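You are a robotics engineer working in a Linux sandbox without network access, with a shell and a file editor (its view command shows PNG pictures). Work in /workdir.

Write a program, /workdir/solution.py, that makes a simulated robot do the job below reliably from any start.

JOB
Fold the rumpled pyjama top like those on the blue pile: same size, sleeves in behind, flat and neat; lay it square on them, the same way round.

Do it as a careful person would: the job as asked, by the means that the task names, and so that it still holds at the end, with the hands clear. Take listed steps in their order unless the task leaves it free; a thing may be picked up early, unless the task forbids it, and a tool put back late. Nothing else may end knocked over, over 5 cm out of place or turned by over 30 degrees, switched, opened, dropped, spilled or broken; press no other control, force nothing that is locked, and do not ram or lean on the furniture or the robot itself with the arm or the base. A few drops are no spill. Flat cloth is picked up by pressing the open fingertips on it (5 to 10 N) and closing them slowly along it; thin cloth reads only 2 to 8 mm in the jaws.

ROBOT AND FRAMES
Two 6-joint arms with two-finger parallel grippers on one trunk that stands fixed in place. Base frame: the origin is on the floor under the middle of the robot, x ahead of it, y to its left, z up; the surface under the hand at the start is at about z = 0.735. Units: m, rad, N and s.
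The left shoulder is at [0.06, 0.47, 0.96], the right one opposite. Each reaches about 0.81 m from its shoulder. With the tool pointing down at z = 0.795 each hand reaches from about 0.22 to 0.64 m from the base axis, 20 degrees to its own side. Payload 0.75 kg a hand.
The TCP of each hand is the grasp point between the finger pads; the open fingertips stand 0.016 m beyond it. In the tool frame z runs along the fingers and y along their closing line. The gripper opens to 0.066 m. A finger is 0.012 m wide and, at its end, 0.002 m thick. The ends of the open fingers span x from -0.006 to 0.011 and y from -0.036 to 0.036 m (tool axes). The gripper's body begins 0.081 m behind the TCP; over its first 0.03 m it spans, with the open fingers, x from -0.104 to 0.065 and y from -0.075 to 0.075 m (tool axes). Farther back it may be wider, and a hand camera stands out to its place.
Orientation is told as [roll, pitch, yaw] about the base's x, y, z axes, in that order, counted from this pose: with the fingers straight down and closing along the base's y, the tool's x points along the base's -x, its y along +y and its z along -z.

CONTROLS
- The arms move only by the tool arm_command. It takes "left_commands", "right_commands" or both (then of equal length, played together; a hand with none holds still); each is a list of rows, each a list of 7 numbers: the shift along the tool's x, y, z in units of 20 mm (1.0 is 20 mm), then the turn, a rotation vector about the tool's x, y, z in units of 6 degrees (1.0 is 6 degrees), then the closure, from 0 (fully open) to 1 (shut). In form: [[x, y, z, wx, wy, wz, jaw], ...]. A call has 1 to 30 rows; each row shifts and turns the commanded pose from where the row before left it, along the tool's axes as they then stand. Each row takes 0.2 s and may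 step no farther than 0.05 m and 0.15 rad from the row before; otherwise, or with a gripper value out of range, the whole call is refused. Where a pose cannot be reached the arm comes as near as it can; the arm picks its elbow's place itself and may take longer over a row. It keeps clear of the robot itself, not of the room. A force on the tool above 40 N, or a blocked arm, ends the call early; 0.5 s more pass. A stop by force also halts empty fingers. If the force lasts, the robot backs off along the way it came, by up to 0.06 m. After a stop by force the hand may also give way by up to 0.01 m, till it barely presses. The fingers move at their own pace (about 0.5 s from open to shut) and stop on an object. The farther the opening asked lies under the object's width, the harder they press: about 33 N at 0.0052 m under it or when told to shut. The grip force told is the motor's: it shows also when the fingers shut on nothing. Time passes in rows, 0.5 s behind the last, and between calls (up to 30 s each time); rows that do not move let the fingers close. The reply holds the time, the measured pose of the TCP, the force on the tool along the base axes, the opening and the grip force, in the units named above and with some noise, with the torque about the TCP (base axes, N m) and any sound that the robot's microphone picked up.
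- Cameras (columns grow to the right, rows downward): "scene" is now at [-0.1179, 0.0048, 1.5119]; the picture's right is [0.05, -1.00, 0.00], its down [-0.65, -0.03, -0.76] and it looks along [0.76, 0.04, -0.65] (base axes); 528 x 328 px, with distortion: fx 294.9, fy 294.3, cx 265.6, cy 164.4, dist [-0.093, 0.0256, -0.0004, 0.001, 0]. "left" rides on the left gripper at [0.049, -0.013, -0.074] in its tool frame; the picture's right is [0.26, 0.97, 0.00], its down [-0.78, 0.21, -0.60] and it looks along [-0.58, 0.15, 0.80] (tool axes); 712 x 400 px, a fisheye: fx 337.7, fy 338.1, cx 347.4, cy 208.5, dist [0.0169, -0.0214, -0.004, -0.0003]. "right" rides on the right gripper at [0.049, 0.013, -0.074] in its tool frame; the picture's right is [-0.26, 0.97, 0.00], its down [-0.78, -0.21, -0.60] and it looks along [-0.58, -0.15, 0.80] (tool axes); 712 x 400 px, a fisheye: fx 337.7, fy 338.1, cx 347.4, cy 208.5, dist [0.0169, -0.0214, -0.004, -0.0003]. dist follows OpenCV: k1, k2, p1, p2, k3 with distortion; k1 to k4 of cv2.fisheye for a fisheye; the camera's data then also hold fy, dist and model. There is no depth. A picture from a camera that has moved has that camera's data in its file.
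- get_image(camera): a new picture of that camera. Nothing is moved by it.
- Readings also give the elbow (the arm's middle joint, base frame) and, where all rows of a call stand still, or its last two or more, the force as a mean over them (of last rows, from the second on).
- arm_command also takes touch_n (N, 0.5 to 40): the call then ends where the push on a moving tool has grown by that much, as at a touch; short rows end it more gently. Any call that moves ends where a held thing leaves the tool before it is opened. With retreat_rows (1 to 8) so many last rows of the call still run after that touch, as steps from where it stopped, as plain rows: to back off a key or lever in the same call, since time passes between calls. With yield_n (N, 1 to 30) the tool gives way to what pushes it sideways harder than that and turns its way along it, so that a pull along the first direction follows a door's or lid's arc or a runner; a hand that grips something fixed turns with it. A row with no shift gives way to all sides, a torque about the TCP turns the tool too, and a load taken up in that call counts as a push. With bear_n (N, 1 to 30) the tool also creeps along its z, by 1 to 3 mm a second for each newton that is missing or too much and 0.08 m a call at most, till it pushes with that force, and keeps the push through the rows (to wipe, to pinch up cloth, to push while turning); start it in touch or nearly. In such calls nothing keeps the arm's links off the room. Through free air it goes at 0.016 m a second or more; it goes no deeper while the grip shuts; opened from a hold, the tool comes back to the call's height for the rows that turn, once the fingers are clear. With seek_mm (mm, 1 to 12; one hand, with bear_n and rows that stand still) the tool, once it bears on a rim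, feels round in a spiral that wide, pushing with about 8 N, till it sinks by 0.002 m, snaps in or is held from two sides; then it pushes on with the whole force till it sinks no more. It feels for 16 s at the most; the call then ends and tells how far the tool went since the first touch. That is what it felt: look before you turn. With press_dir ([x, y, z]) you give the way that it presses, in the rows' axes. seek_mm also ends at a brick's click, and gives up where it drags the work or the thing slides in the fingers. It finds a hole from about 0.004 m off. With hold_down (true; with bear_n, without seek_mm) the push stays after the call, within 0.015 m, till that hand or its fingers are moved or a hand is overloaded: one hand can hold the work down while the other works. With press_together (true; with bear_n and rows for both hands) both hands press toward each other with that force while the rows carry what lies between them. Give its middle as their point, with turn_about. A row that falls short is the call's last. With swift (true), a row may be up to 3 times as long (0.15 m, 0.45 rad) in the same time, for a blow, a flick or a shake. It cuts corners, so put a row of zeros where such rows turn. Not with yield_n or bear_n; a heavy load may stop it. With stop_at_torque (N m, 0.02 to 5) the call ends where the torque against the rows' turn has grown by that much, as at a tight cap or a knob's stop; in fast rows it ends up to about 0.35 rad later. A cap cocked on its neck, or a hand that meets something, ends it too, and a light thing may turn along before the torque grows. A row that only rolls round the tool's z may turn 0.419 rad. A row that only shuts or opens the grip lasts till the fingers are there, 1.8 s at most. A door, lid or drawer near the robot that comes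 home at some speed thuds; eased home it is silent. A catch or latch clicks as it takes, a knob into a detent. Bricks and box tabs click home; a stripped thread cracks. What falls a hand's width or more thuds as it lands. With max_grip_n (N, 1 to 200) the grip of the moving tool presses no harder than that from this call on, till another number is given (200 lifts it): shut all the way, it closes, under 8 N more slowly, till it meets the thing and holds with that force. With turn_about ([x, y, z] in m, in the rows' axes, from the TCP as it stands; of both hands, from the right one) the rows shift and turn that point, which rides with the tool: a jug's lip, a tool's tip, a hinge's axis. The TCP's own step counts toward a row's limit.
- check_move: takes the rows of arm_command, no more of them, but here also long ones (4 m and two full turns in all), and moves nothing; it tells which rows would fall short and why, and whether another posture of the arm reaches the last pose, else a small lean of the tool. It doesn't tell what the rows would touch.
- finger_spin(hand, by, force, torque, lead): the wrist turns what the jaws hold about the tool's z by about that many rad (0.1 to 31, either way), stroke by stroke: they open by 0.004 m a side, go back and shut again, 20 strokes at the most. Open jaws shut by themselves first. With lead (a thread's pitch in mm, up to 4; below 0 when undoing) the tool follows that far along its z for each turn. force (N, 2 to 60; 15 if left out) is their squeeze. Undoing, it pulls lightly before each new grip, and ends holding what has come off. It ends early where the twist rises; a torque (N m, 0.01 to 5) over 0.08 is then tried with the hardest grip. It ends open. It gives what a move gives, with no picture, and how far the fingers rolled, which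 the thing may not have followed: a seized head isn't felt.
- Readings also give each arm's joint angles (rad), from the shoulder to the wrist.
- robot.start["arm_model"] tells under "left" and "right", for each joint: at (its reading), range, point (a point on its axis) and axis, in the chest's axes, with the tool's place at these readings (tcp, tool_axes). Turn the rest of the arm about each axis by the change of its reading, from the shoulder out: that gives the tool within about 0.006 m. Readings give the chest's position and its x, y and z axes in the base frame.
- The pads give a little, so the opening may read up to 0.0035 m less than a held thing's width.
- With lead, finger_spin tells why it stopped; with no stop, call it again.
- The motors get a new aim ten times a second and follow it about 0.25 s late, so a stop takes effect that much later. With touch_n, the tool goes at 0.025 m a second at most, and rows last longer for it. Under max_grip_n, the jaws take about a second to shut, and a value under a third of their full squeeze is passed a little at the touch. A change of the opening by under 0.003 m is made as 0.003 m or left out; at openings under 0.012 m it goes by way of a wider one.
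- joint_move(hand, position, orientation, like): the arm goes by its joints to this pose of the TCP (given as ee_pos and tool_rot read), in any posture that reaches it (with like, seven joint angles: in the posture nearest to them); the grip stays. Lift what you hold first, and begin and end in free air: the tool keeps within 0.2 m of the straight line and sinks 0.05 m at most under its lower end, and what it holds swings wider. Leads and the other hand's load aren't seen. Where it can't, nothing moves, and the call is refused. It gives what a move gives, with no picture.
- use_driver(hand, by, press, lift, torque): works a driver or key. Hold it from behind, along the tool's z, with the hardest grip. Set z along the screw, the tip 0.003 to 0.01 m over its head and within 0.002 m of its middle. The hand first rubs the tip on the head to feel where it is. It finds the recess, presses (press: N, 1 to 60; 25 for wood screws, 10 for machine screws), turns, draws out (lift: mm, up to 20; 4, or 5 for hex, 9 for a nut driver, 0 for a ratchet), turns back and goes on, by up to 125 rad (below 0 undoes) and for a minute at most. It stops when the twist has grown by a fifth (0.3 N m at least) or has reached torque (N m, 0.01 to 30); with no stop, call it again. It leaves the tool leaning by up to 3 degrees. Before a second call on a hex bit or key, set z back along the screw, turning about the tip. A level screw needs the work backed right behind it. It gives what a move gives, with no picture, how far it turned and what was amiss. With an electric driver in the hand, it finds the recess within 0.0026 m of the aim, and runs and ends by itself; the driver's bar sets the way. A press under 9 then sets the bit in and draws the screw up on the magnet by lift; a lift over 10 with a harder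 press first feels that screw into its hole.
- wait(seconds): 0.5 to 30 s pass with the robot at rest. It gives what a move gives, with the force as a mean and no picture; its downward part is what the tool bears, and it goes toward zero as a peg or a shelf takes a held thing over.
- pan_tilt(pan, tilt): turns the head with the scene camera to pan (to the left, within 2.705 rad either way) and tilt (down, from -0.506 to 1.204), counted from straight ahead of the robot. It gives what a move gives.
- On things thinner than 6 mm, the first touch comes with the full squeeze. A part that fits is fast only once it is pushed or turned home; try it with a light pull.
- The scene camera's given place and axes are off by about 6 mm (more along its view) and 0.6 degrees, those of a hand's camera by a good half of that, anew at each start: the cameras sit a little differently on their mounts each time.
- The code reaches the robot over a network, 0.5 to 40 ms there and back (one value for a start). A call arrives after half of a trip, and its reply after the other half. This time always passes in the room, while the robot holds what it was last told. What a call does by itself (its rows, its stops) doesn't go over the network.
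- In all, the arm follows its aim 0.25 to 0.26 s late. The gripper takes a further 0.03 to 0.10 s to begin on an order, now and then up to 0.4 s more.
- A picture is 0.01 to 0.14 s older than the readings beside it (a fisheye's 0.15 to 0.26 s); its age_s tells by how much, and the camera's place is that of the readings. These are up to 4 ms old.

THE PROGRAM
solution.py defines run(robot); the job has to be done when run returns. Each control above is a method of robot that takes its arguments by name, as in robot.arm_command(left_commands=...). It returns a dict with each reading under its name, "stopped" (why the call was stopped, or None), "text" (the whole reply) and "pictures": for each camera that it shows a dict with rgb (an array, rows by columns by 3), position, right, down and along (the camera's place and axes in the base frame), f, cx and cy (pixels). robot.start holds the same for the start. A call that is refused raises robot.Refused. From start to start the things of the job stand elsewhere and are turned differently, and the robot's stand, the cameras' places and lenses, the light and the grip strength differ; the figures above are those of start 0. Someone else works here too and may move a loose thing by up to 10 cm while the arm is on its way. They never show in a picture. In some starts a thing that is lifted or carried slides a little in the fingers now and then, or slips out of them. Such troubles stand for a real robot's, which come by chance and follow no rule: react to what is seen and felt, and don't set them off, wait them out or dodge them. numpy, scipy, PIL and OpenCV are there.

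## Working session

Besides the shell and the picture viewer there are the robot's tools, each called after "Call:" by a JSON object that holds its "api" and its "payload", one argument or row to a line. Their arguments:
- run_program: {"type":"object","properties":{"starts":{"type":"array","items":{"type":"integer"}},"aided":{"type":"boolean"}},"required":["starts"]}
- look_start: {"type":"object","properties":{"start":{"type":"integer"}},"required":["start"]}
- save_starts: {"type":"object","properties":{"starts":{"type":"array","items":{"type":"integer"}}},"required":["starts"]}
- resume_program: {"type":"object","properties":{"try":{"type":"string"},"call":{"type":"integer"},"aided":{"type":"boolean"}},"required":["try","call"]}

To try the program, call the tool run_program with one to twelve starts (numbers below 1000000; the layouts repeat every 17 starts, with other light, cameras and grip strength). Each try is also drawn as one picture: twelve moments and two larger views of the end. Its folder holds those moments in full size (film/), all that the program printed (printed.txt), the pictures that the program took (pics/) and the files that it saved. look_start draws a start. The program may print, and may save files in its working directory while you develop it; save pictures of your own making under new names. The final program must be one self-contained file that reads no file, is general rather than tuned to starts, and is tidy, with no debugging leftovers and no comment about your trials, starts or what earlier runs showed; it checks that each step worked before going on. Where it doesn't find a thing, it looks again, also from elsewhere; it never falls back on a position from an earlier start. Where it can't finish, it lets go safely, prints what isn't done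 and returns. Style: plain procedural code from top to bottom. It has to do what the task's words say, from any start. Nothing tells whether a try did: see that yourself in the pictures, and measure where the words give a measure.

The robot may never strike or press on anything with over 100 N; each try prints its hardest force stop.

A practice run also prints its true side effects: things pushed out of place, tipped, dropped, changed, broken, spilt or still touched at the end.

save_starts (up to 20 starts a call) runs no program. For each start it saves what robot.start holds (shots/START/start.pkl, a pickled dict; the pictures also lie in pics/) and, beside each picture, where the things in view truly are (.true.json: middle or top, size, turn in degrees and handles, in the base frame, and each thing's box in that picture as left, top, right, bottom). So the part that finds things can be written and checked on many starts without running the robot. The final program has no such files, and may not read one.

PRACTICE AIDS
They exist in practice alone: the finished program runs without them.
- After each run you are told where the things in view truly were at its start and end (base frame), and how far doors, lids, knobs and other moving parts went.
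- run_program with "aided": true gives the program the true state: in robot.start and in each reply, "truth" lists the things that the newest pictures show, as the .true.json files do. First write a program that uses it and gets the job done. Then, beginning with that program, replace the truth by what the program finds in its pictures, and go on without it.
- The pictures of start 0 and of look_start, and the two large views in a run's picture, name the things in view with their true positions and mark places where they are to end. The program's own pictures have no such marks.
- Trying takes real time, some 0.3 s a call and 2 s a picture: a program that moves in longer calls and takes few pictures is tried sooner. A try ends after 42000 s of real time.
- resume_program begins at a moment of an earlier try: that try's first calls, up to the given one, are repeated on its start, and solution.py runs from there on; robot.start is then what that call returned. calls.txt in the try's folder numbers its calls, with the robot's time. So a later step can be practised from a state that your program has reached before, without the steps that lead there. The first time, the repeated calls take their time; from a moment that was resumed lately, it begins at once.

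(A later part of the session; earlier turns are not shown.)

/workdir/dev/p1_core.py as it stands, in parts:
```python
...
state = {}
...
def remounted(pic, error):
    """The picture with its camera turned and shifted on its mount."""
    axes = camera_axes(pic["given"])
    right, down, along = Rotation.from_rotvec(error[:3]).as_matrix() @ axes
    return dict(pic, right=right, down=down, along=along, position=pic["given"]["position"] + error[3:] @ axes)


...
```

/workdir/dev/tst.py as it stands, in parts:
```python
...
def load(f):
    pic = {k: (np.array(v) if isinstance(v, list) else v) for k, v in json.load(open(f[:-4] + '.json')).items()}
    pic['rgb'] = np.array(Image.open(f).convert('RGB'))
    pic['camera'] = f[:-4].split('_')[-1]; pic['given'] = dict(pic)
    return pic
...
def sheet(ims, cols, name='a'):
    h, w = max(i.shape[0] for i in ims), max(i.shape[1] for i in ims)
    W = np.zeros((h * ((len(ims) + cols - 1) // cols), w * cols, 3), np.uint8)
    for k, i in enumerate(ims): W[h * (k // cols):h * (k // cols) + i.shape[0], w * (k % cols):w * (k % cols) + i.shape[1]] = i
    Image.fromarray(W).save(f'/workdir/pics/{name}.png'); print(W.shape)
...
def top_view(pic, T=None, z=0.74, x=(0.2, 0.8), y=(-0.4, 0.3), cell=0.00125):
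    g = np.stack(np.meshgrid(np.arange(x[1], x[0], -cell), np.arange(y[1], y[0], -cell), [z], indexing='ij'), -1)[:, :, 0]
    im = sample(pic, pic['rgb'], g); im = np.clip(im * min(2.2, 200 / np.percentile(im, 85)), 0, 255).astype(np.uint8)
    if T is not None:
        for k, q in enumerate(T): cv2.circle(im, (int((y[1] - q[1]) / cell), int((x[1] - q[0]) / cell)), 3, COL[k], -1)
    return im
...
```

```bash
cd /workdir/dev; cat p5_fold.py p6_pile.py p8_begin.py
```

```text
# ---------------------------------------------------------------- folding

HEM_SHORT = 0.018       # of the nape, where the hem is laid
HEM_INSET, SHOULDER_INSET = 0.018, 0.042
SIDE_INSET = 0.022
LINE_OPENING, EDGE_OPENING = 0.04, 0.05


def hands_for(collar_spot, hem_spot):
    """The hand for the collar's end and the hand for the hem's end."""
    return HANDS if collar_spot[1] > hem_spot[1] else HANDS[::-1]


def line_grips(fit, shoulder, hem, hem_closing=None):
    """Grips at both ends of a fold line, and the hand at the hem."""
    across = fit["angle"] + np.pi / 2
    collar_hand, hem_hand = hands_for(shoulder, hem)
    return {collar_hand: plan_grip(collar_hand, shoulder, across, 1.5),
            hem_hand: plan_grip(hem_hand, hem, across if hem_closing is None else hem_closing, 1.5)}, hem_hand


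def fold_line_grips(view, fit, side):
    shoulder = on_top(fit, (side * FOLD_LINE, -SHOULDER_INSET))
    if fit["shows"]["hem", side] > 0.6:
        across = min(edge_at(view["mask"], fit, side, 0.03 - LENGTH), BODY + 0.005) - BODY + FOLD_LINE
        return line_grips(fit, shoulder, on_top(fit, (side * across, HEM_INSET - LENGTH)))
    corner = on_top(fit, (side * BODY, -LENGTH))
    tip, inner = tip_of(view["mask"] & (np.linalg.norm(MAP_XY - corner, axis=-1) < 0.09), unit(corner - fit["nape"]), 0.05)
    return line_grips(fit, shoulder, tip + 0.032 * unit(inner - tip), heading(inner - tip))


def crosswise_hold(grips, hem_hand):
    """A function for the poses that stretch a pinched line across the free part of the table."""
    gap = np.linalg.norm(grips["left"]["spot"] - grips["right"]["spot"]) + 0.016
    right, left = state["lane"]
    hem_y = min(left - 0.028, 0.145) if hem_hand == "left" else np.clip(left - gap - 0.075, right + 0.02, -0.21)
    ys = {hem_hand: hem_y, OTHER[hem_hand]: hem_y - SIDE[hem_hand] * gap}
    course = heading(grips["left"]["spot"] - grips["right"]["spot"]) - np.pi / 2
    yaws = {hand: np.pi / 2 * np.sign(np.sin(grip["yaw"] - course)) for hand, grip in grips.items()}

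    def hold(way, height, pitch):
        return {hand: tip_pose(hand, (state["edge"] + way, ys[hand]), height, yaws[hand], (pitch, 0.0)) for hand in HANDS}
    return hold


def turn_over(view, fit, side):
    """Lift the top by one fold line and draw it onto the table: it lies turned over, with that side folded onto it."""
    grips, hem_hand = fold_line_grips(view, fit, side)
    if not pinch(grips, view, LINE_OPENING):
        return False
    hold = crosswise_hold(grips, hem_hand)
    follow({hand: grip_pose(hand, grip, 0.1) for hand, grip in grips.items()}, hold(0.27, 0.46, 0.9), rest=2)
    if not all(holding(hand) for hand in HANDS):
        put_down()
        return True
    note_view()
    follow(hold(0.42, 0.37, 1.1), hold(0.33, 0.25, 0.9), hold(0.09, 0.045, 0.45), hold(0.04, 0.018, 0.35))
    let_go()
    return True


def inside_corner(mask, start, end, aside, from_end, from_side):
    """The spot that lies so far within the cloth's outline toward the headings `end` and `aside`."""
    spot = start + (way_out(mask, start, aside) - from_side) * direction(aside)
    return spot + (way_out(mask, spot, end) - from_end) * direction(end)


def fold_side(view, fit, side):
    """Fold the open side over the back, by its sleeve and its corner of the hem."""
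    mask, out = view["mask"], fit["angle"] + side * np.pi / 2
    outward = direction(out)
    hem = inside_corner(mask, on_top(fit, (side * 0.1, 0.03 - LENGTH)), fit["angle"] + np.pi, out, HEM_INSET, 0.038)
    sleeve = on_top(fit, (side * 0.18, -0.104))
    sleeve += (way_out(mask, sleeve, out) - 0.032) * outward
    sleeve_hand, hem_hand = hands_for(fit["nape"], hem)
    grips = {sleeve_hand: plan_edge_grip(sleeve_hand, sleeve, out - side * 0.25, EDGE_OPENING, 0.6),
             hem_hand: plan_edge_grip(hem_hand, hem, out, EDGE_OPENING, 0.6)}
    radius = {sleeve_hand: way_out(mask, sleeve, out + np.pi) - PILE_SIZE[1] + 0.001,
              hem_hand: way_out(mask, hem, out + np.pi) - PILE_SIZE[1] + 0.011}
    note('radius', radius)
    if not pinch(grips, view, EDGE_OPENING):
        return False

    def over(share, rise, height, lean):
        return {hand: tip_pose(hand, grip["spot"] - share * (2 * radius[hand] + 0.02) * outward, rise * (radius[hand] + 0.025) + height,
                               grip["yaw"], (1 - lean) * grip["lean"] + 0.5 * lean * outward) for hand, grip in grips.items()}
    follow(over(0.05, 0.45, 0.035, 0.0), over(0.45, 0.7, 0.03, 0.4), over(0.8, 0.3, 0.025, 0.9), over(1.0, 0.0, 0.018, 1.0), step=0.025)
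    settle({hand: point for hand, (point, _) in over(1.0, 0.0, 0.018, 1.0).items()})
    note_view(HANDS)
    let_go()
    return True


def fold_hem_over(view, fit):
    """Lift the hem by its corners, which draws the collar within reach, and lay it on the shoulders."""
    mask, along, end = view["mask"], direction(fit["angle"]), fit["angle"] + np.pi
    middle, grips, depths = on_top(fit, (0.0, 0.04 - LENGTH)), {}, {"left": 0.038, "right": 0.029}
    for hand, slant, from_side in (("left", 0.0, SIDE_INSET), ("right", 0.78, 0.036)):
        inner = inside_corner(mask, middle, end, end - SIDE[hand] * np.pi / 2, depths[hand], from_side)
        grips[hand] = plan_edge_grip(hand, inner, end + slant, EDGE_OPENING, 0.5, dip=0.1)
    if not pinch(grips, view, EDGE_OPENING):
        return False

    def hold(spots, way, height, share):
        poses = {}
        for hand, grip in grips.items():
            spot = spots[hand] + way * along
            yaw = grip["yaw"] - 2 * share * wrap(heading(grip["out"]) - end)
            poses[hand] = tip_pose(hand, spot, height, yaw, (1 - share) * grip["lean"] + 0.2 * share * direction(arm_heading(hand, spot)))
        return poses
    starts = {hand: grip["inner"] + grip["offset"] for hand, grip in grips.items()}
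    follow(hold(starts, -0.02, 0.1, 0.2), hold(starts, -0.02, 0.225, 0.4), hold(starts, 0.11, 0.14, 0.6), step=0.035, rest=1)
    drawn = find_again(dict(view["pic"], rgb=picture("scene")["rgb"]), view, fit["nape"] - 0.02 * along, -0.1 * along, 70)
    if drawn is None:
        drawn = -0.1 * along
    hem_middle = in_top(fit, middle + (way_out(mask, middle, end - np.pi / 2) - way_out(mask, middle, end + np.pi / 2)) / 2 * direction(end - np.pi / 2))[0]
    offset = np.mean([grip["offset"] for grip in grips.values()], axis=0)
    goals = {hand: on_top(fit, (in_top(fit, grip["inner"])[0] - hem_middle + 0.006 * SIDE[hand], -HEM_SHORT - depths[hand])) + drawn + offset
             for hand, grip in grips.items()}
    note('drawn', drawn, goals)
    follow(hold(goals, -0.045, 0.09, 0.9), hold(goals, 0.0, 0.045, 1.0), hold(goals, 0.008, 0.024, 1.0), step=0.03)
    settle({hand: point for hand, (point, _) in hold(goals, 0.008, 0.024, 1.0).items()})
    note_view(HANDS)
    wipe_off({"left": along, "right": direction(fit["angle"] - 0.5)})
    return True


# ---------------------------------------------------------------- onto the pile

PACKET_OPENING, PACKET_DEPTH = 0.06, 0.046
PRINT_BACK = 0.05       # from the middle of a folded top to its print


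def find_packet(mask, near_angle):
    """The rectangle around the folded top: its middle, its heading, its size and how well the top fills it."""
    cloth = MAP_XY[mask]
    boxes = []
    for angle in near_angle + np.radians(np.arange(-40, 41)):
        ends = np.percentile(np.stack(box_coordinates(0.0, angle, cloth)), [1, 99], axis=1)
        size = (ends[1] - ends[0]) / 0.98
        middle = ends.mean(axis=0) @ np.stack([direction(angle), direction(angle + np.pi / 2)])
        boxes.append({"centre": middle, "angle": angle, "size": size, "fill": len(cloth) * CELL ** 2 / size.prod()})
    return max(boxes, key=lambda box: box["fill"])


def print_centre(pic, box, z):
    """The middle of the pale print on a folded top that lies at height z; None if it doesn't show."""
    near = box["centre"] - PRINT_BACK * direction(box["angle"])
    grid = np.stack(np.meshgrid(*[np.arange(-80, 81) * 0.001] * 2, indexing="ij"), axis=-1)
    points = np.dstack([near + grid, np.full(grid.shape[:2], z)])
    blue, light = sample(pic, blueness(pic), points), sample(pic, hues(pic)[2], points)
    if (blue > 0.7).mean() < 0.2:
        return None
    pale = (blue < 0.6) & (light > 1.15 * np.median(light[blue > 0.7]))
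    labels, _ = ndimage.label(pale)
    pale &= ~np.isin(labels, np.hstack([labels[0], labels[-1], labels[:, 0], labels[:, -1]]))
    if pale.sum() < 700:
        return None
    corners = cv2.minAreaRect(np.argwhere(largest(ndimage.binary_closing(pale, iterations=4))).astype(np.float32))
    return near + (np.array(corners[0]) - 80) * 0.001


def still_there(box, z):
    """Whether a folded top still lies where it was seen, as far as the arm leaves it in view."""
    pic = picture("scene")
    inside = beyond_folded_top(*box_coordinates(box["centre"], box["angle"]))
    rim = (np.abs(inside + 0.027) < 0.007) & (sample(pic, lit_pixels(pic), map_points(z)) > 0.9)
    bare = sample(pic, blueness(pic), map_points(z))[rim] < 0.25
    note('bare', bare.sum(), len(bare))
    return bare.sum() <= 0.12 * len(bare)


def out_of_place(box, goal, distance, angle):
    return np.linalg.norm(box["centre"] - goal["centre"]) > distance or abs(wrap(box["angle"] - goal["angle"])) > angle


def slide(hand, box, top, goal):
    """Press the open fingertips on the middle of a flat thing and move it over the table; False if it has gone."""
    spot, turn = box["centre"], wrap(goal["angle"] - box["angle"])
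    way = goal["centre"] - spot + 0.016 * unit(goal["centre"] - spot)       # the hand and the thing lag behind
    turn += 0.1 * np.tanh(turn / 0.1)
    yaw = (arm_heading(hand, spot) + arm_heading(hand, spot + way) - turn) / 2

    def pose(share, height):
        return (*tip_pose(hand, spot + share * way, top - TABLE_Z + height, yaw + share * turn, (0.0, 0.0)), 0.0)
    follow({hand: pose(0.0, 0.1)}, {hand: pose(0.0, 0.012)})
    found = still_there(box, top)
    if found:
        count = int(max(np.linalg.norm(way) / 0.02, abs(turn) / 0.09)) + 1
        shares = np.append(np.zeros(5), np.linspace(0, 1, min(count + 1, 25)))
        play({hand: [pose(share, 0.012) for share in shares]}, bear_n=V.get("press", 9.0))
        aim_as_measured(hand)
    rise([hand], 0.11)
    return found


def slide_pile(goal):
    moved = slide("left", state["pile"], pile_top(), goal)
    if moved:
        state["home"] = state["home"] or state["pile"]
        state["pile"] = goal
    return moved


def return_pile():
    """Slide the pile back to where it stood; True if it is seen there."""
    for _ in range(4):
        park()
        seen = locate_pile(table_picture())
        if not state["home"] or not out_of_place(state["pile"], state["home"], 0.028, 0.25):
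            state["home"] = None
            return seen
        slide_pile(state["home"])
    park()
    return False


def lay_on_pile(view, packet):
    """Lift the folded top by both corners of its open end and lay it on the pile, its front up."""
    mask, end, grips = view["mask"], packet["angle"], {}
    middle = packet["centre"] + 0.06 * direction(end)
    for hand in HANDS:
        inner = inside_corner(mask, middle, end, end - SIDE[hand] * np.pi / 2, PACKET_DEPTH, SIDE_INSET + 0.004)
        grips[hand] = plan_edge_grip(hand, inner, end, PACKET_OPENING, 0.3, SIDE[hand] * np.pi / 2, dip=0.26)
    if not pinch(grips, view, PACKET_OPENING):
        return False
    note_view(HANDS)
    pile = state["pile"]
    ahead, aside, turn = direction(pile["angle"]), direction(pile["angle"] + np.pi / 2), wrap(pile["angle"] - end - np.pi)
    held = {hand: box_coordinates(packet["centre"], end, grip["inner"]) for hand, grip in grips.items()}
    hanging = packet["size"][0] / 2 + np.mean([along for along, _ in held.values()])

    def over_pile(way, height):
        poses = {}
        for hand, grip in grips.items():
            along, across = held[hand]
            spot = pile["centre"] + grip["offset"] + (along + way) * ahead - (across - 0.003 * SIDE[hand]) * aside
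            poses[hand] = tip_pose(hand, spot, PILE_TOP - TABLE_Z + height, grip["yaw"] + turn,
                                   0.05 * direction(arm_heading(hand, spot)))
        return poses
    follow(*[{hand: grip_pose(hand, grip, height, -way * direction(end)) for hand, grip in grips.items()}
             for way, height in ((0.02, 0.08), (0.08, hanging + 0.1))], step=0.035)
    if all(holding(hand) for hand in HANDS):
        follow(over_pile(0.01 - hanging, hanging + 0.06), step=0.03, rest=2)
    if not all(holding(hand) for hand in HANDS):
        put_down()
        return False
    note_view()
    last = over_pile(-0.006, 0.02)
    follow(over_pile(0.005 - hanging, hanging + 0.005), over_pile(-0.13, 0.145), over_pile(-0.035, 0.05), last, step=0.025)
    settle({hand: point for hand, (point, _) in last.items()})
    note_view()
    wipe_off({hand: ahead for hand in HANDS})
    return True


def lies_square(pile_print):
    """Whether the top on the pile shows its print over the pile's own, and nothing of it sticks out."""
    park()
    pic, pile = table_picture(), state["pile"]
    spot = print_centre(pic, pile, pile_top())
    stray = cloth_map(pic, pile_top())[0] & ~pile_shadow(pic, pile, pile_top(), 0.018)
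    stray = ndimage.binary_opening(stray, np.ones((3, 3))).sum() * CELL ** 2
    note('square', spot, pile_print, stray)
    return spot is not None and np.abs(box_coordinates(pile_print, pile["angle"], spot)).max() < 0.022 and stray < 0.0003


def take_off_pile():
    """Lift a badly laid top off the pile and put it down beside it."""
    for height in (0.004, -0.004):
        if grab("right", state["pile"]["centre"], PILE_TOP + height):
            follow({"right": (at(place("right"), 1.25), tilted(1.0))})
            put_down()
            state["stacked"] = False
            return True
    return False


# ---------------------------------------------------------------- the job

COLLAR_RIGHT = -np.pi / 2
NEAR, FAR = -1, 1       # the sides of a top whose collar points to the right


def begin(robot):
    state.clear()
    state.update(robot=robot, reading=robot.start, cast={}, aim={}, jaw={hand: 0.0 for hand in HANDS},
                 mount=np.zeros(6), sightings=[], pile=None, home=None, stacked=False)
    for hand in HANDS:
        aim_as_measured(hand)
    for camera, pic in robot.start["pictures"].items():
        learn_table_colour(dict(pic, camera=camera))


def widths_along(view, fit):
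    spots = on_top(fit, [(0.0, -way) for way in (0.05, 0.13, 0.21, 0.3, 0.39)])
    return np.array([sum(way_out(view["mask"], spot, fit["angle"] + side * np.pi / 2) for side in (NEAR, FAR)) for spot in spots])


def fold_sides():
    """Turn the spread top over till it lies face down with one side folded in, then fold in the other."""
    turned = False
    for _ in range(7):
        view = survey()
        if view is None:
            return None
        fit = fit_top(view["mask"], (NEAR,) if turned else (), COLLAR_RIGHT + 0.3 * (not turned))
        tell(fit)
        shows = fit["shows"]
        if min(shows["shoulder", FAR], shows["sleeve", FAR], shows["side", FAR]) < 0.4:
            return None
        ready = turned and fit["score"] > 0.8 and min(shows["side", NEAR], shows["hem", NEAR], shows["hem", FAR]) > 0.7
        note('ready', ready, 'up', face_up(view, fit))
        if not ready or face_up(view, fit):
            turned = turn_over(view, fit, FAR) or turned
        elif fold_side(view, fit, FAR):
            return fit["angle"]
    return None


def fold_in_half(angle):
    """Check the strip that the folded sides leave, and fold it in half; the heading of its collar, or None."""
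    for _ in range(3):
        view = survey()
        if view is None:
            return None
        fit = fit_top(view["mask"], (NEAR, FAR), angle)
        widths = widths_along(view, fit)
        tell(fit); note('widths', widths)
        if fit["score"] < 0.7 or np.abs(widths - PILE_SIZE[1]).max() > 0.022:
            return None
        if fold_hem_over(view, fit):
            return fit["angle"]
    return None


def stack(angle):
    """Bring the folded top and the pile side by side, where both hands reach them, and lay the one on the other."""
    for _ in range(8):
        view = survey(TABLE_Z + 0.008)
        if view is None:
            return False
        packet = find_packet(view["mask"], angle)
        if packet["fill"] < 0.88 or (np.abs(packet["size"] - PILE_SIZE) > [0.028, 0.024]).any():
            return False
        angle = packet["angle"]
        beside = {"centre": np.array([state["edge"] + 0.165, -0.14]), "angle": np.pi}
        close = {"centre": np.array([state["edge"] + 0.135, 0.105]), "angle": 0.0}
        if out_of_place(packet, beside, 0.035, 0.25):
            if slide("right", packet, TABLE_Z + 0.01, beside):
                angle = beside["angle"]
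        elif out_of_place(state["pile"], close, 0.035, 0.25):
            slide_pile(close)
        else:
            state["print"] = print_centre(view["pic"], state["pile"], PILE_TOP)
            if lay_on_pile(view, packet):
                state["stacked"] = True
                return True
    return False


def finish(angle):
    return angle is not None and stack(angle) and lies_square(state["print"])


def run(robot):
    begin(robot)
    done = False
    for attempt in range(V['attempts']):
        if state["stacked"] and not take_off_pile():
            break
        if state["home"]:
            return_pile()
        angle = fold_sides() if spread_heap() else None
        if angle is not None:
            angle = fold_in_half(angle)
        done = finish(angle)
        if done or state['reading']['t'] > V['time']:
            break
    back = return_pile()
    if not done:
        print("Not done: the top does not lie neatly folded on the pile.")
    if not back:
        print("Not done: the pile is not seen back in its place.")
```

```bash
cd /workdir/dev; cat sv.py ev.sh; ls ../runs/029_start10/pics | head -30
```

```text
# sv.py RUN START[:from:to] ... : top views of all survey pictures (hands parked), with truth corners
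exec(open('/workdir/dev/tst.py').read())
ims=[]; r=int(sys.argv[1]); cell=float(os.environ.get('CELL',0.002)); X=eval(os.environ.get('X','(0.22,0.76)')); Y=eval(os.environ.get('Y','(-0.38,0.26)'))
for arg in sys.argv[2:]:
    s,*rng=arg.split(':'); a,b=(float(rng[0]),float(rng[1])) if rng else (0,1e9)
    run=f'/workdir/runs/{r:03d}_start{s}'; st=pickle.load(open(run+'/state.pkl','rb')); L=open(run+'/log.txt').read().split('\n')
    for i,l in enumerate(L[:-1]):
        m=re.search(r"^ *([\d.]+).*pic \['(\w+_scene)'\](.*)",l)
        if not m or not a<=float(m.group(1))<=b or not re.search(r'\d (pile \{|square)',L[i+1]): continue
        nums=[float(x) for x in re.findall(r'-?\d+\.?\d*',m.group(3).split('pile')[0])]
        im=top_view(remounted(load(f'{run}/pics/{m.group(2)}.png'),st['mount']),np.array(nums[:15]).reshape(5,3) if len(nums)>=15 else None,x=X,y=Y,cell=cell,z=float(os.environ.get('ZZ',0.74)))
        cv2.putText(im,f'{s} t{float(m.group(1)):.0f} #{m.group(2)[:3]}',(3,14),0,0.5,(255,0,0)); ims.append(im)
sheet(ims,int(os.environ.get('COLS',6)))
#!/bin/bash
# ev.sh RUN [START...] : events only
r=$(printf %03d $1); shift; ds="$@"; [ -z "$ds" ] && ds=$(ls -d /workdir/runs/${r}_start* | sed 's/.*start//')
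for s in $ds; do echo "== $s"; grep -E "< (take_lowest|sleeve_hand|spread_heap|pinch|find_packet|turn_over|fold_|lay_on|slide|return_pile)| fit |ready|widths|square|hanging|!!|Trace|Error|bare|drawn" /workdir/runs/${r}_start$s/log.txt | sed -E 's/^ *([0-9]+)\.[0-9] +[0-9]+/\1/; s/< (\w+) .*-> /\1=/; s/ lane.*//; s/ (hem|nec|sho|sid|sle)-?1:1.0//g; s/#[0-9]+ [0-9]+ .*!!/!!/; s/\[ */[/g; s/  */ /g; s/True/T/g; s/False/F/g; s/np.float64//g; s/take_lowest/tl/; s/\{left.*//' | grep -v -E "pinch=T|(turn_over|fold_side|fold_hem_over|slide|lay_on_pile|spread_heap)=T|sleeve_hand" | cut -c1-${W:-130} | tr '\n' '|'; echo; done
1316_scene.json
1316_scene.png
1318_scene.json
1318_scene.png
1322_scene.json
1322_scene.png
1324_scene.json
1324_scene.png
1328_scene.json
1328_scene.png
171_scene.json
171_scene.png
```

```bash
cd /workdir/dev; cat tst.py fake.py sim3.py; python3 - <<'E'
exec(open('/workdir/dev/tst.py').read())
run='/workdir/runs/029_start10'; st=pickle.load(open(run+'/state.pkl','rb'))
ims=[top_view(remounted(load(f'{run}/pics/{n}_scene.png'),st['mount']),None,x=(0.22,0.66),y=(-0.06,0.52),cell=0.0011,z=0.785) for n in (1316,1322,1328)]
sheet(ims,3)
E
```

```text
import sys, json, glob, pickle, numpy as np, cv2
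from PIL import Image
np.set_printoptions(precision=3, suppress=True, linewidth=200)
for _f in sorted(glob.glob('/workdir/dev/p[0-9]_*.py')): exec(compile(open(_f).read(), _f, 'exec'))
def load(f):
    pic = {k: (np.array(v) if isinstance(v, list) else v) for k, v in json.load(open(f[:-4] + '.json')).items()}
    pic['rgb'] = np.array(Image.open(f).convert('RGB'))
    pic['camera'] = f[:-4].split('_')[-1]; pic['given'] = dict(pic)
    return pic
def setup(start):
    st = pickle.load(open(f'/workdir/shots/{start}/start.pkl', 'rb'))
    state.update(cast={}, mount=np.zeros(6), sightings=[])
    P = {}
    for c, p in st['pictures'].items():
        P[c] = dict(p, camera=c); learn_table_colour(P[c])
    return P
def sheet(ims, cols, name='a'):
    h, w = max(i.shape[0] for i in ims), max(i.shape[1] for i in ims)
    W = np.zeros((h * ((len(ims) + cols - 1) // cols), w * cols, 3), np.uint8)
    for k, i in enumerate(ims): W[h * (k // cols):h * (k // cols) + i.shape[0], w * (k % cols):w * (k % cols) + i.shape[1]] = i
    Image.fromarray(W).save(f'/workdir/pics/{name}.png'); print(W.shape)
def outline(img, m, col=(255, 0, 0)):
    img = np.ascontiguousarray(img).astype(np.uint8)
    cv2.drawContours(img, cv2.findContours(m.astype(np.uint8), cv2.RETR_LIST, cv2.CHAIN_APPROX_NONE)[0], -1, col, 1)
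    return img
import re, os
def pics_of(run):
    """[(name, truth 5x3 or None)] from a run's log"""
    out = []
    for l in open(run + '/log.txt'):
        m = re.search(r"pic \['(\w+)'\](.*)", l)
        if m:
            nums = [float(x) for x in re.findall(r'-?\d+\.?\d*', m.group(2))]
            out.append((m.group(1), np.array(nums[:15]).reshape(5, 3) if len(nums) >= 15 else None))
    return out
def setup_run(run):
    state.update(cast={}, mount=np.zeros(6), sightings=[])
    for c in ('scene', 'left', 'right'): learn_table_colour(load(f'{run}/pics/000_{c}.png'))
COL = [(255,0,0),(255,128,0),(0,255,0),(255,255,0),(255,0,255)]
def marked(pic, T, gain=1.0):
    im = np.clip(pic['rgb'] * gain, 0, 255).astype(np.uint8).copy()
    if T is not None:
        for k, q in enumerate(project(pic, T)): cv2.circle(im, tuple(int(v) for v in q), 2 if pic['camera'] == 'scene' else 5, COL[k], -1)
    return im
def top_view(pic, T=None, z=0.74, x=(0.2, 0.8), y=(-0.4, 0.3), cell=0.00125):
    g = np.stack(np.meshgrid(np.arange(x[1], x[0], -cell), np.arange(y[1], y[0], -cell), [z], indexing='ij'), -1)[:, :, 0]
    im = sample(pic, pic['rgb'], g); im = np.clip(im * min(2.2, 200 / np.percentile(im, 85)), 0, 255).astype(np.uint8)
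    if T is not None:
        for k, q in enumerate(T): cv2.circle(im, (int((y[1] - q[1]) / cell), int((x[1] - q[0]) / cell)), 3, COL[k], -1)
    return im
def map_image(pic, z=0.738, points=None):
    im = sample(pic, pic['rgb'], map_points(z) if points is None else points)
    return np.clip(im * min(2.5, 200 / np.percentile(im, 88)), 0, 255).astype(np.uint8)
def cellxy(p): return np.round((np.asarray(p)[..., ::-1] - MAP_XY[0, 0, ::-1]) / CELL).astype(np.int32)
def draw_fit(im, fit, folded=(), col=(255, 0, 0)):
    cv2.polylines(im, [cellxy(on_top(fit, [(s * a, b) for s in (1, -1) for (a, b), _ in half_shape(s, folded)[::s]]))], True, col, 1)
def upright(im, text=''):
    im = np.ascontiguousarray(im[::-1, ::-1][50:, 130:520])
    for k, t in enumerate(text.split('\n')): cv2.putText(im, t, (3, 13 + 14 * k), 0, 0.42, (0, 0, 0))
    return im
def shows(fit): return f"{fit['score']:.2f} s{fit['scale'].round(2)}\n" + '\n'.join(' '.join(f"{n[:3]}{fit['shows'].get((n, s), 0):.1f}" for n in ('neck', 'shoulder', 'sleeve', 'side', 'hem')) for s in (1, -1))

def view_of(run, name, z=0.738):
    state.update(pickle.load(open(run + '/state.pkl', 'rb')))
    pic = remounted(load(f'{run}/pics/{name}.png'), state['mount'])
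    mask, blue = cloth_map(pic, z); hidden = pile_shadow(pic, state['pile'], z, 0.012)
    mask = largest(ndimage.binary_opening(mask & ~hidden, np.ones((3, 3))))
    return dict(pic=pic, mask=mask, print=print_map(mask, blue), hidden=hidden, z=z)
"""Kinematic stand-in for the robot: checks rows, reach and timing offline."""
import pickle, numpy as np
from scipy.spatial.transform import Rotation
DOWN = np.diag([-1.0, 1.0, -1.0])
class Fake:
    class Refused(Exception): pass
    def __init__(s, start=0):
        s.start = pickle.load(open(f'/workdir/shots/{start}/start.pkl', 'rb'))
        s.r = dict(s.start); s.t = 0
        s.P = {h: (np.array(s.start[h + '_ee_pos']), Rotation.from_euler('xyz', s.start[h + '_tool_rot']).as_matrix() @ DOWN) for h in ('left', 'right')}
        s.trace = []
    def arm_command(s, **k):
        for h in s.P:
            rows = k.get(h + '_commands')
            if not rows: continue
            assert len(rows) <= 30
            p, R = s.P[h]
            for r in rows:
                d, w = np.array(r[:3]) * 0.02, np.array(r[3:6]) * np.radians(6)
                f = 3 if k.get('swift') else 1
                assert np.linalg.norm(d) <= 0.05 * f and np.linalg.norm(w) <= 0.15 * f and 0 <= r[6] <= 1, (d, w, r)
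                p = p + R @ d; R = R @ Rotation.from_rotvec(w).as_matrix()
                sh = np.array([0.06, 0.47 if h == 'left' else -0.47, 0.96])
                assert np.linalg.norm(p - 0.2 * R[:, 2] - sh) < 0.595
                w = p - 0.2 * R[:, 2] - sh; d = np.linalg.norm(w); el = np.arcsin(w[2] / d); al = np.arccos(d / 0.606)
                u = w[:2] / np.linalg.norm(w[:2])
                elbow = sh + 0.306 * np.append(u * np.cos(el + al), np.sin(el + al))
                fore = (w + sh - elbow) / np.linalg.norm(w + sh - elbow)
                n = np.array([-u[1], u[0], 0]); dn = np.cross(n, fore); t = R[:, 2]
                q4 = np.arctan2(t @ np.cross(fore, dn), t @ dn); n2 = Rotation.from_rotvec(q4 * fore).apply(n)
                q6 = np.arctan2(np.cross(n2, R[:, 1]) @ t, n2 @ R[:, 1])
                box = np.array([[x, y, z] for x in (-0.115, 0.065) for y in (-0.075, 0.075) for z in (-0.081, -0.13)]) @ R.T + p
                s.trace.append(dict(h=h, t=round(s.t, 1), p=p, elbow=abs(elbow[1]), q5=np.arccos(fore @ t), q4=abs(q4), q6=abs(q6), low=box[:, 2].min() - 0.735, wall=box[:, 1].max(), d=d, q2=el + al))
            s.P[h] = p, R; n = len(rows)
            s.r[h + '_ee_pos'] = list(p); s.r[h + '_tool_rot'] = list(Rotation.from_matrix(R @ DOWN).as_euler('xyz'))
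            s.r[h + '_width'] = max(0.003, 0.066 * (1 - rows[-1][6]))
        s.t += 0.2 * n + 0.5
        s.r.update(t=s.t, stopped=None, text='')
        return dict(s.r)
    def pan_tilt(s, **k): s.t += 1; return dict(s.r)
    def get_image(s, camera): return dict(s.r, pictures=s.start['pictures'])
    def report(s, label=''):
        out = []
        for k, f in (('elbow', max), ('q5', min), ('q4', max), ('q6', max), ('low', min), ('wall', max), ('q2', max)):
            if s.trace:
                r = f(s.trace, key=lambda r: r[k]); out.append(f"{k}={r[k]:.3f}{r['h'][0]}@{r['t']}")
        print(label.ljust(26), 't', round(s.t, 1), *out); s.trace = []
exec(open('/workdir/dev/tst.py').read()); exec(open('/workdir/dev/fake.py').read())
V = dict(hem=0.038, sleeve=0.032, depth=0.04, open=0.056)
def note_view(*a): pass
def note(*a):
    if VERB: print('   ', *a)
def find_again(pic, view, spot, expected=(0.0, 0.0), span=35): return np.array(expected)
def add_sighting(*a): pass
def poly(fit, folded):
    im = np.zeros(MAP_XY.shape[:2], np.uint8)
    cv2.fillPoly(im, [cellxy(on_top(fit, [(s * a, b) for s in (1, -1) for (a, b), _ in half_shape(s, folded)[::s]]))], 1); return im > 0
def mk(nape, angle, hem=1, folded=()):
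    fit = dict(nape=np.array(nape), angle=np.radians(angle), scale=np.ones(2), shows={('hem', 1): hem, ('hem', -1): hem})
    return dict(mask=poly(fit, folded), pic={}, z=0.738), fit
def still_there(*a): return True
_pg = plan_grip
def plan_grip(*a, **k):
    g = _pg(*a, **k)
    if VERB: print('   grip', a[0], a[1], None if g is None else (round(np.degrees(g['yaw'])), g['lean'], round(np.degrees(heading(g['out'])))), 'closing', round(np.degrees(a[2])))
    return g
VERB = len(sys.argv) > 1
for edge, y in ((0.25, -0.25), (0.30, -0.24)):
    R = Fake(); begin(R); state.update(edge=edge, lane=(-0.3, 0.25)); park(); R.trace = []
    print('==', edge, y)
    view, fit = mk((edge + 0.04 + 0.095, y), -90, folded=(-1,))
    r = fold_side(view, fit, 1); park(); R.report(f'side {r}')
    view, fit = mk((edge + 0.04 + 0.095, y), -90, folded=(-1, 1))
    r = fold_hem_over(view, fit); park(); R.report(f'hem {r}')
    c = np.array([edge + 0.165, -0.14])
    slide('right', dict(centre=np.array([edge + 0.125, -0.04]), angle=-np.pi/2), 0.745, dict(centre=c, angle=np.pi)); park(); R.report('slide')
    A, B = dict(centre=np.array([0.59, 0.27]), angle=0.5), dict(centre=np.array([edge + 0.135, 0.105]), angle=0.0)
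    slide('left', A, PILE_TOP, B); park(); R.report('fetch'); slide('left', B, PILE_TOP+.013, A); park(); R.report('return')
    state['pile'] = dict(centre=np.array([edge + 0.145, 0.115]), angle=0.0)
    a, b = box_coordinates(c, np.pi)
    view['mask'] = (np.abs(a) < 0.1145) & (np.abs(b) < 0.0945)
    r = lay_on_pile(view, dict(centre=c, angle=np.pi, size=PILE_SIZE)); park(); R.report(f'lay {r}')
    view, fit = mk((edge + 0.04 + 0.095, y), -90, folded=(-1,))
    r = turn_over(view, fit, 1); park(); R.report(f'turn {r}')
    follow({'left': hang_pose('left', 1.4), 'right': ready_pose('right', 1.12)}); follow(abreast(0.5, -0.04, 1.22, 0.495, 1.2)); lay_diagonally(0.48); park(); R.report('diag')
    follow({'left': (*hang_pose('left', 1.5), 1.0)}); put_down(); park(); R.report('put')
    take_off_pile(); park(); R.report('off')
(400, 1584, 3)
```

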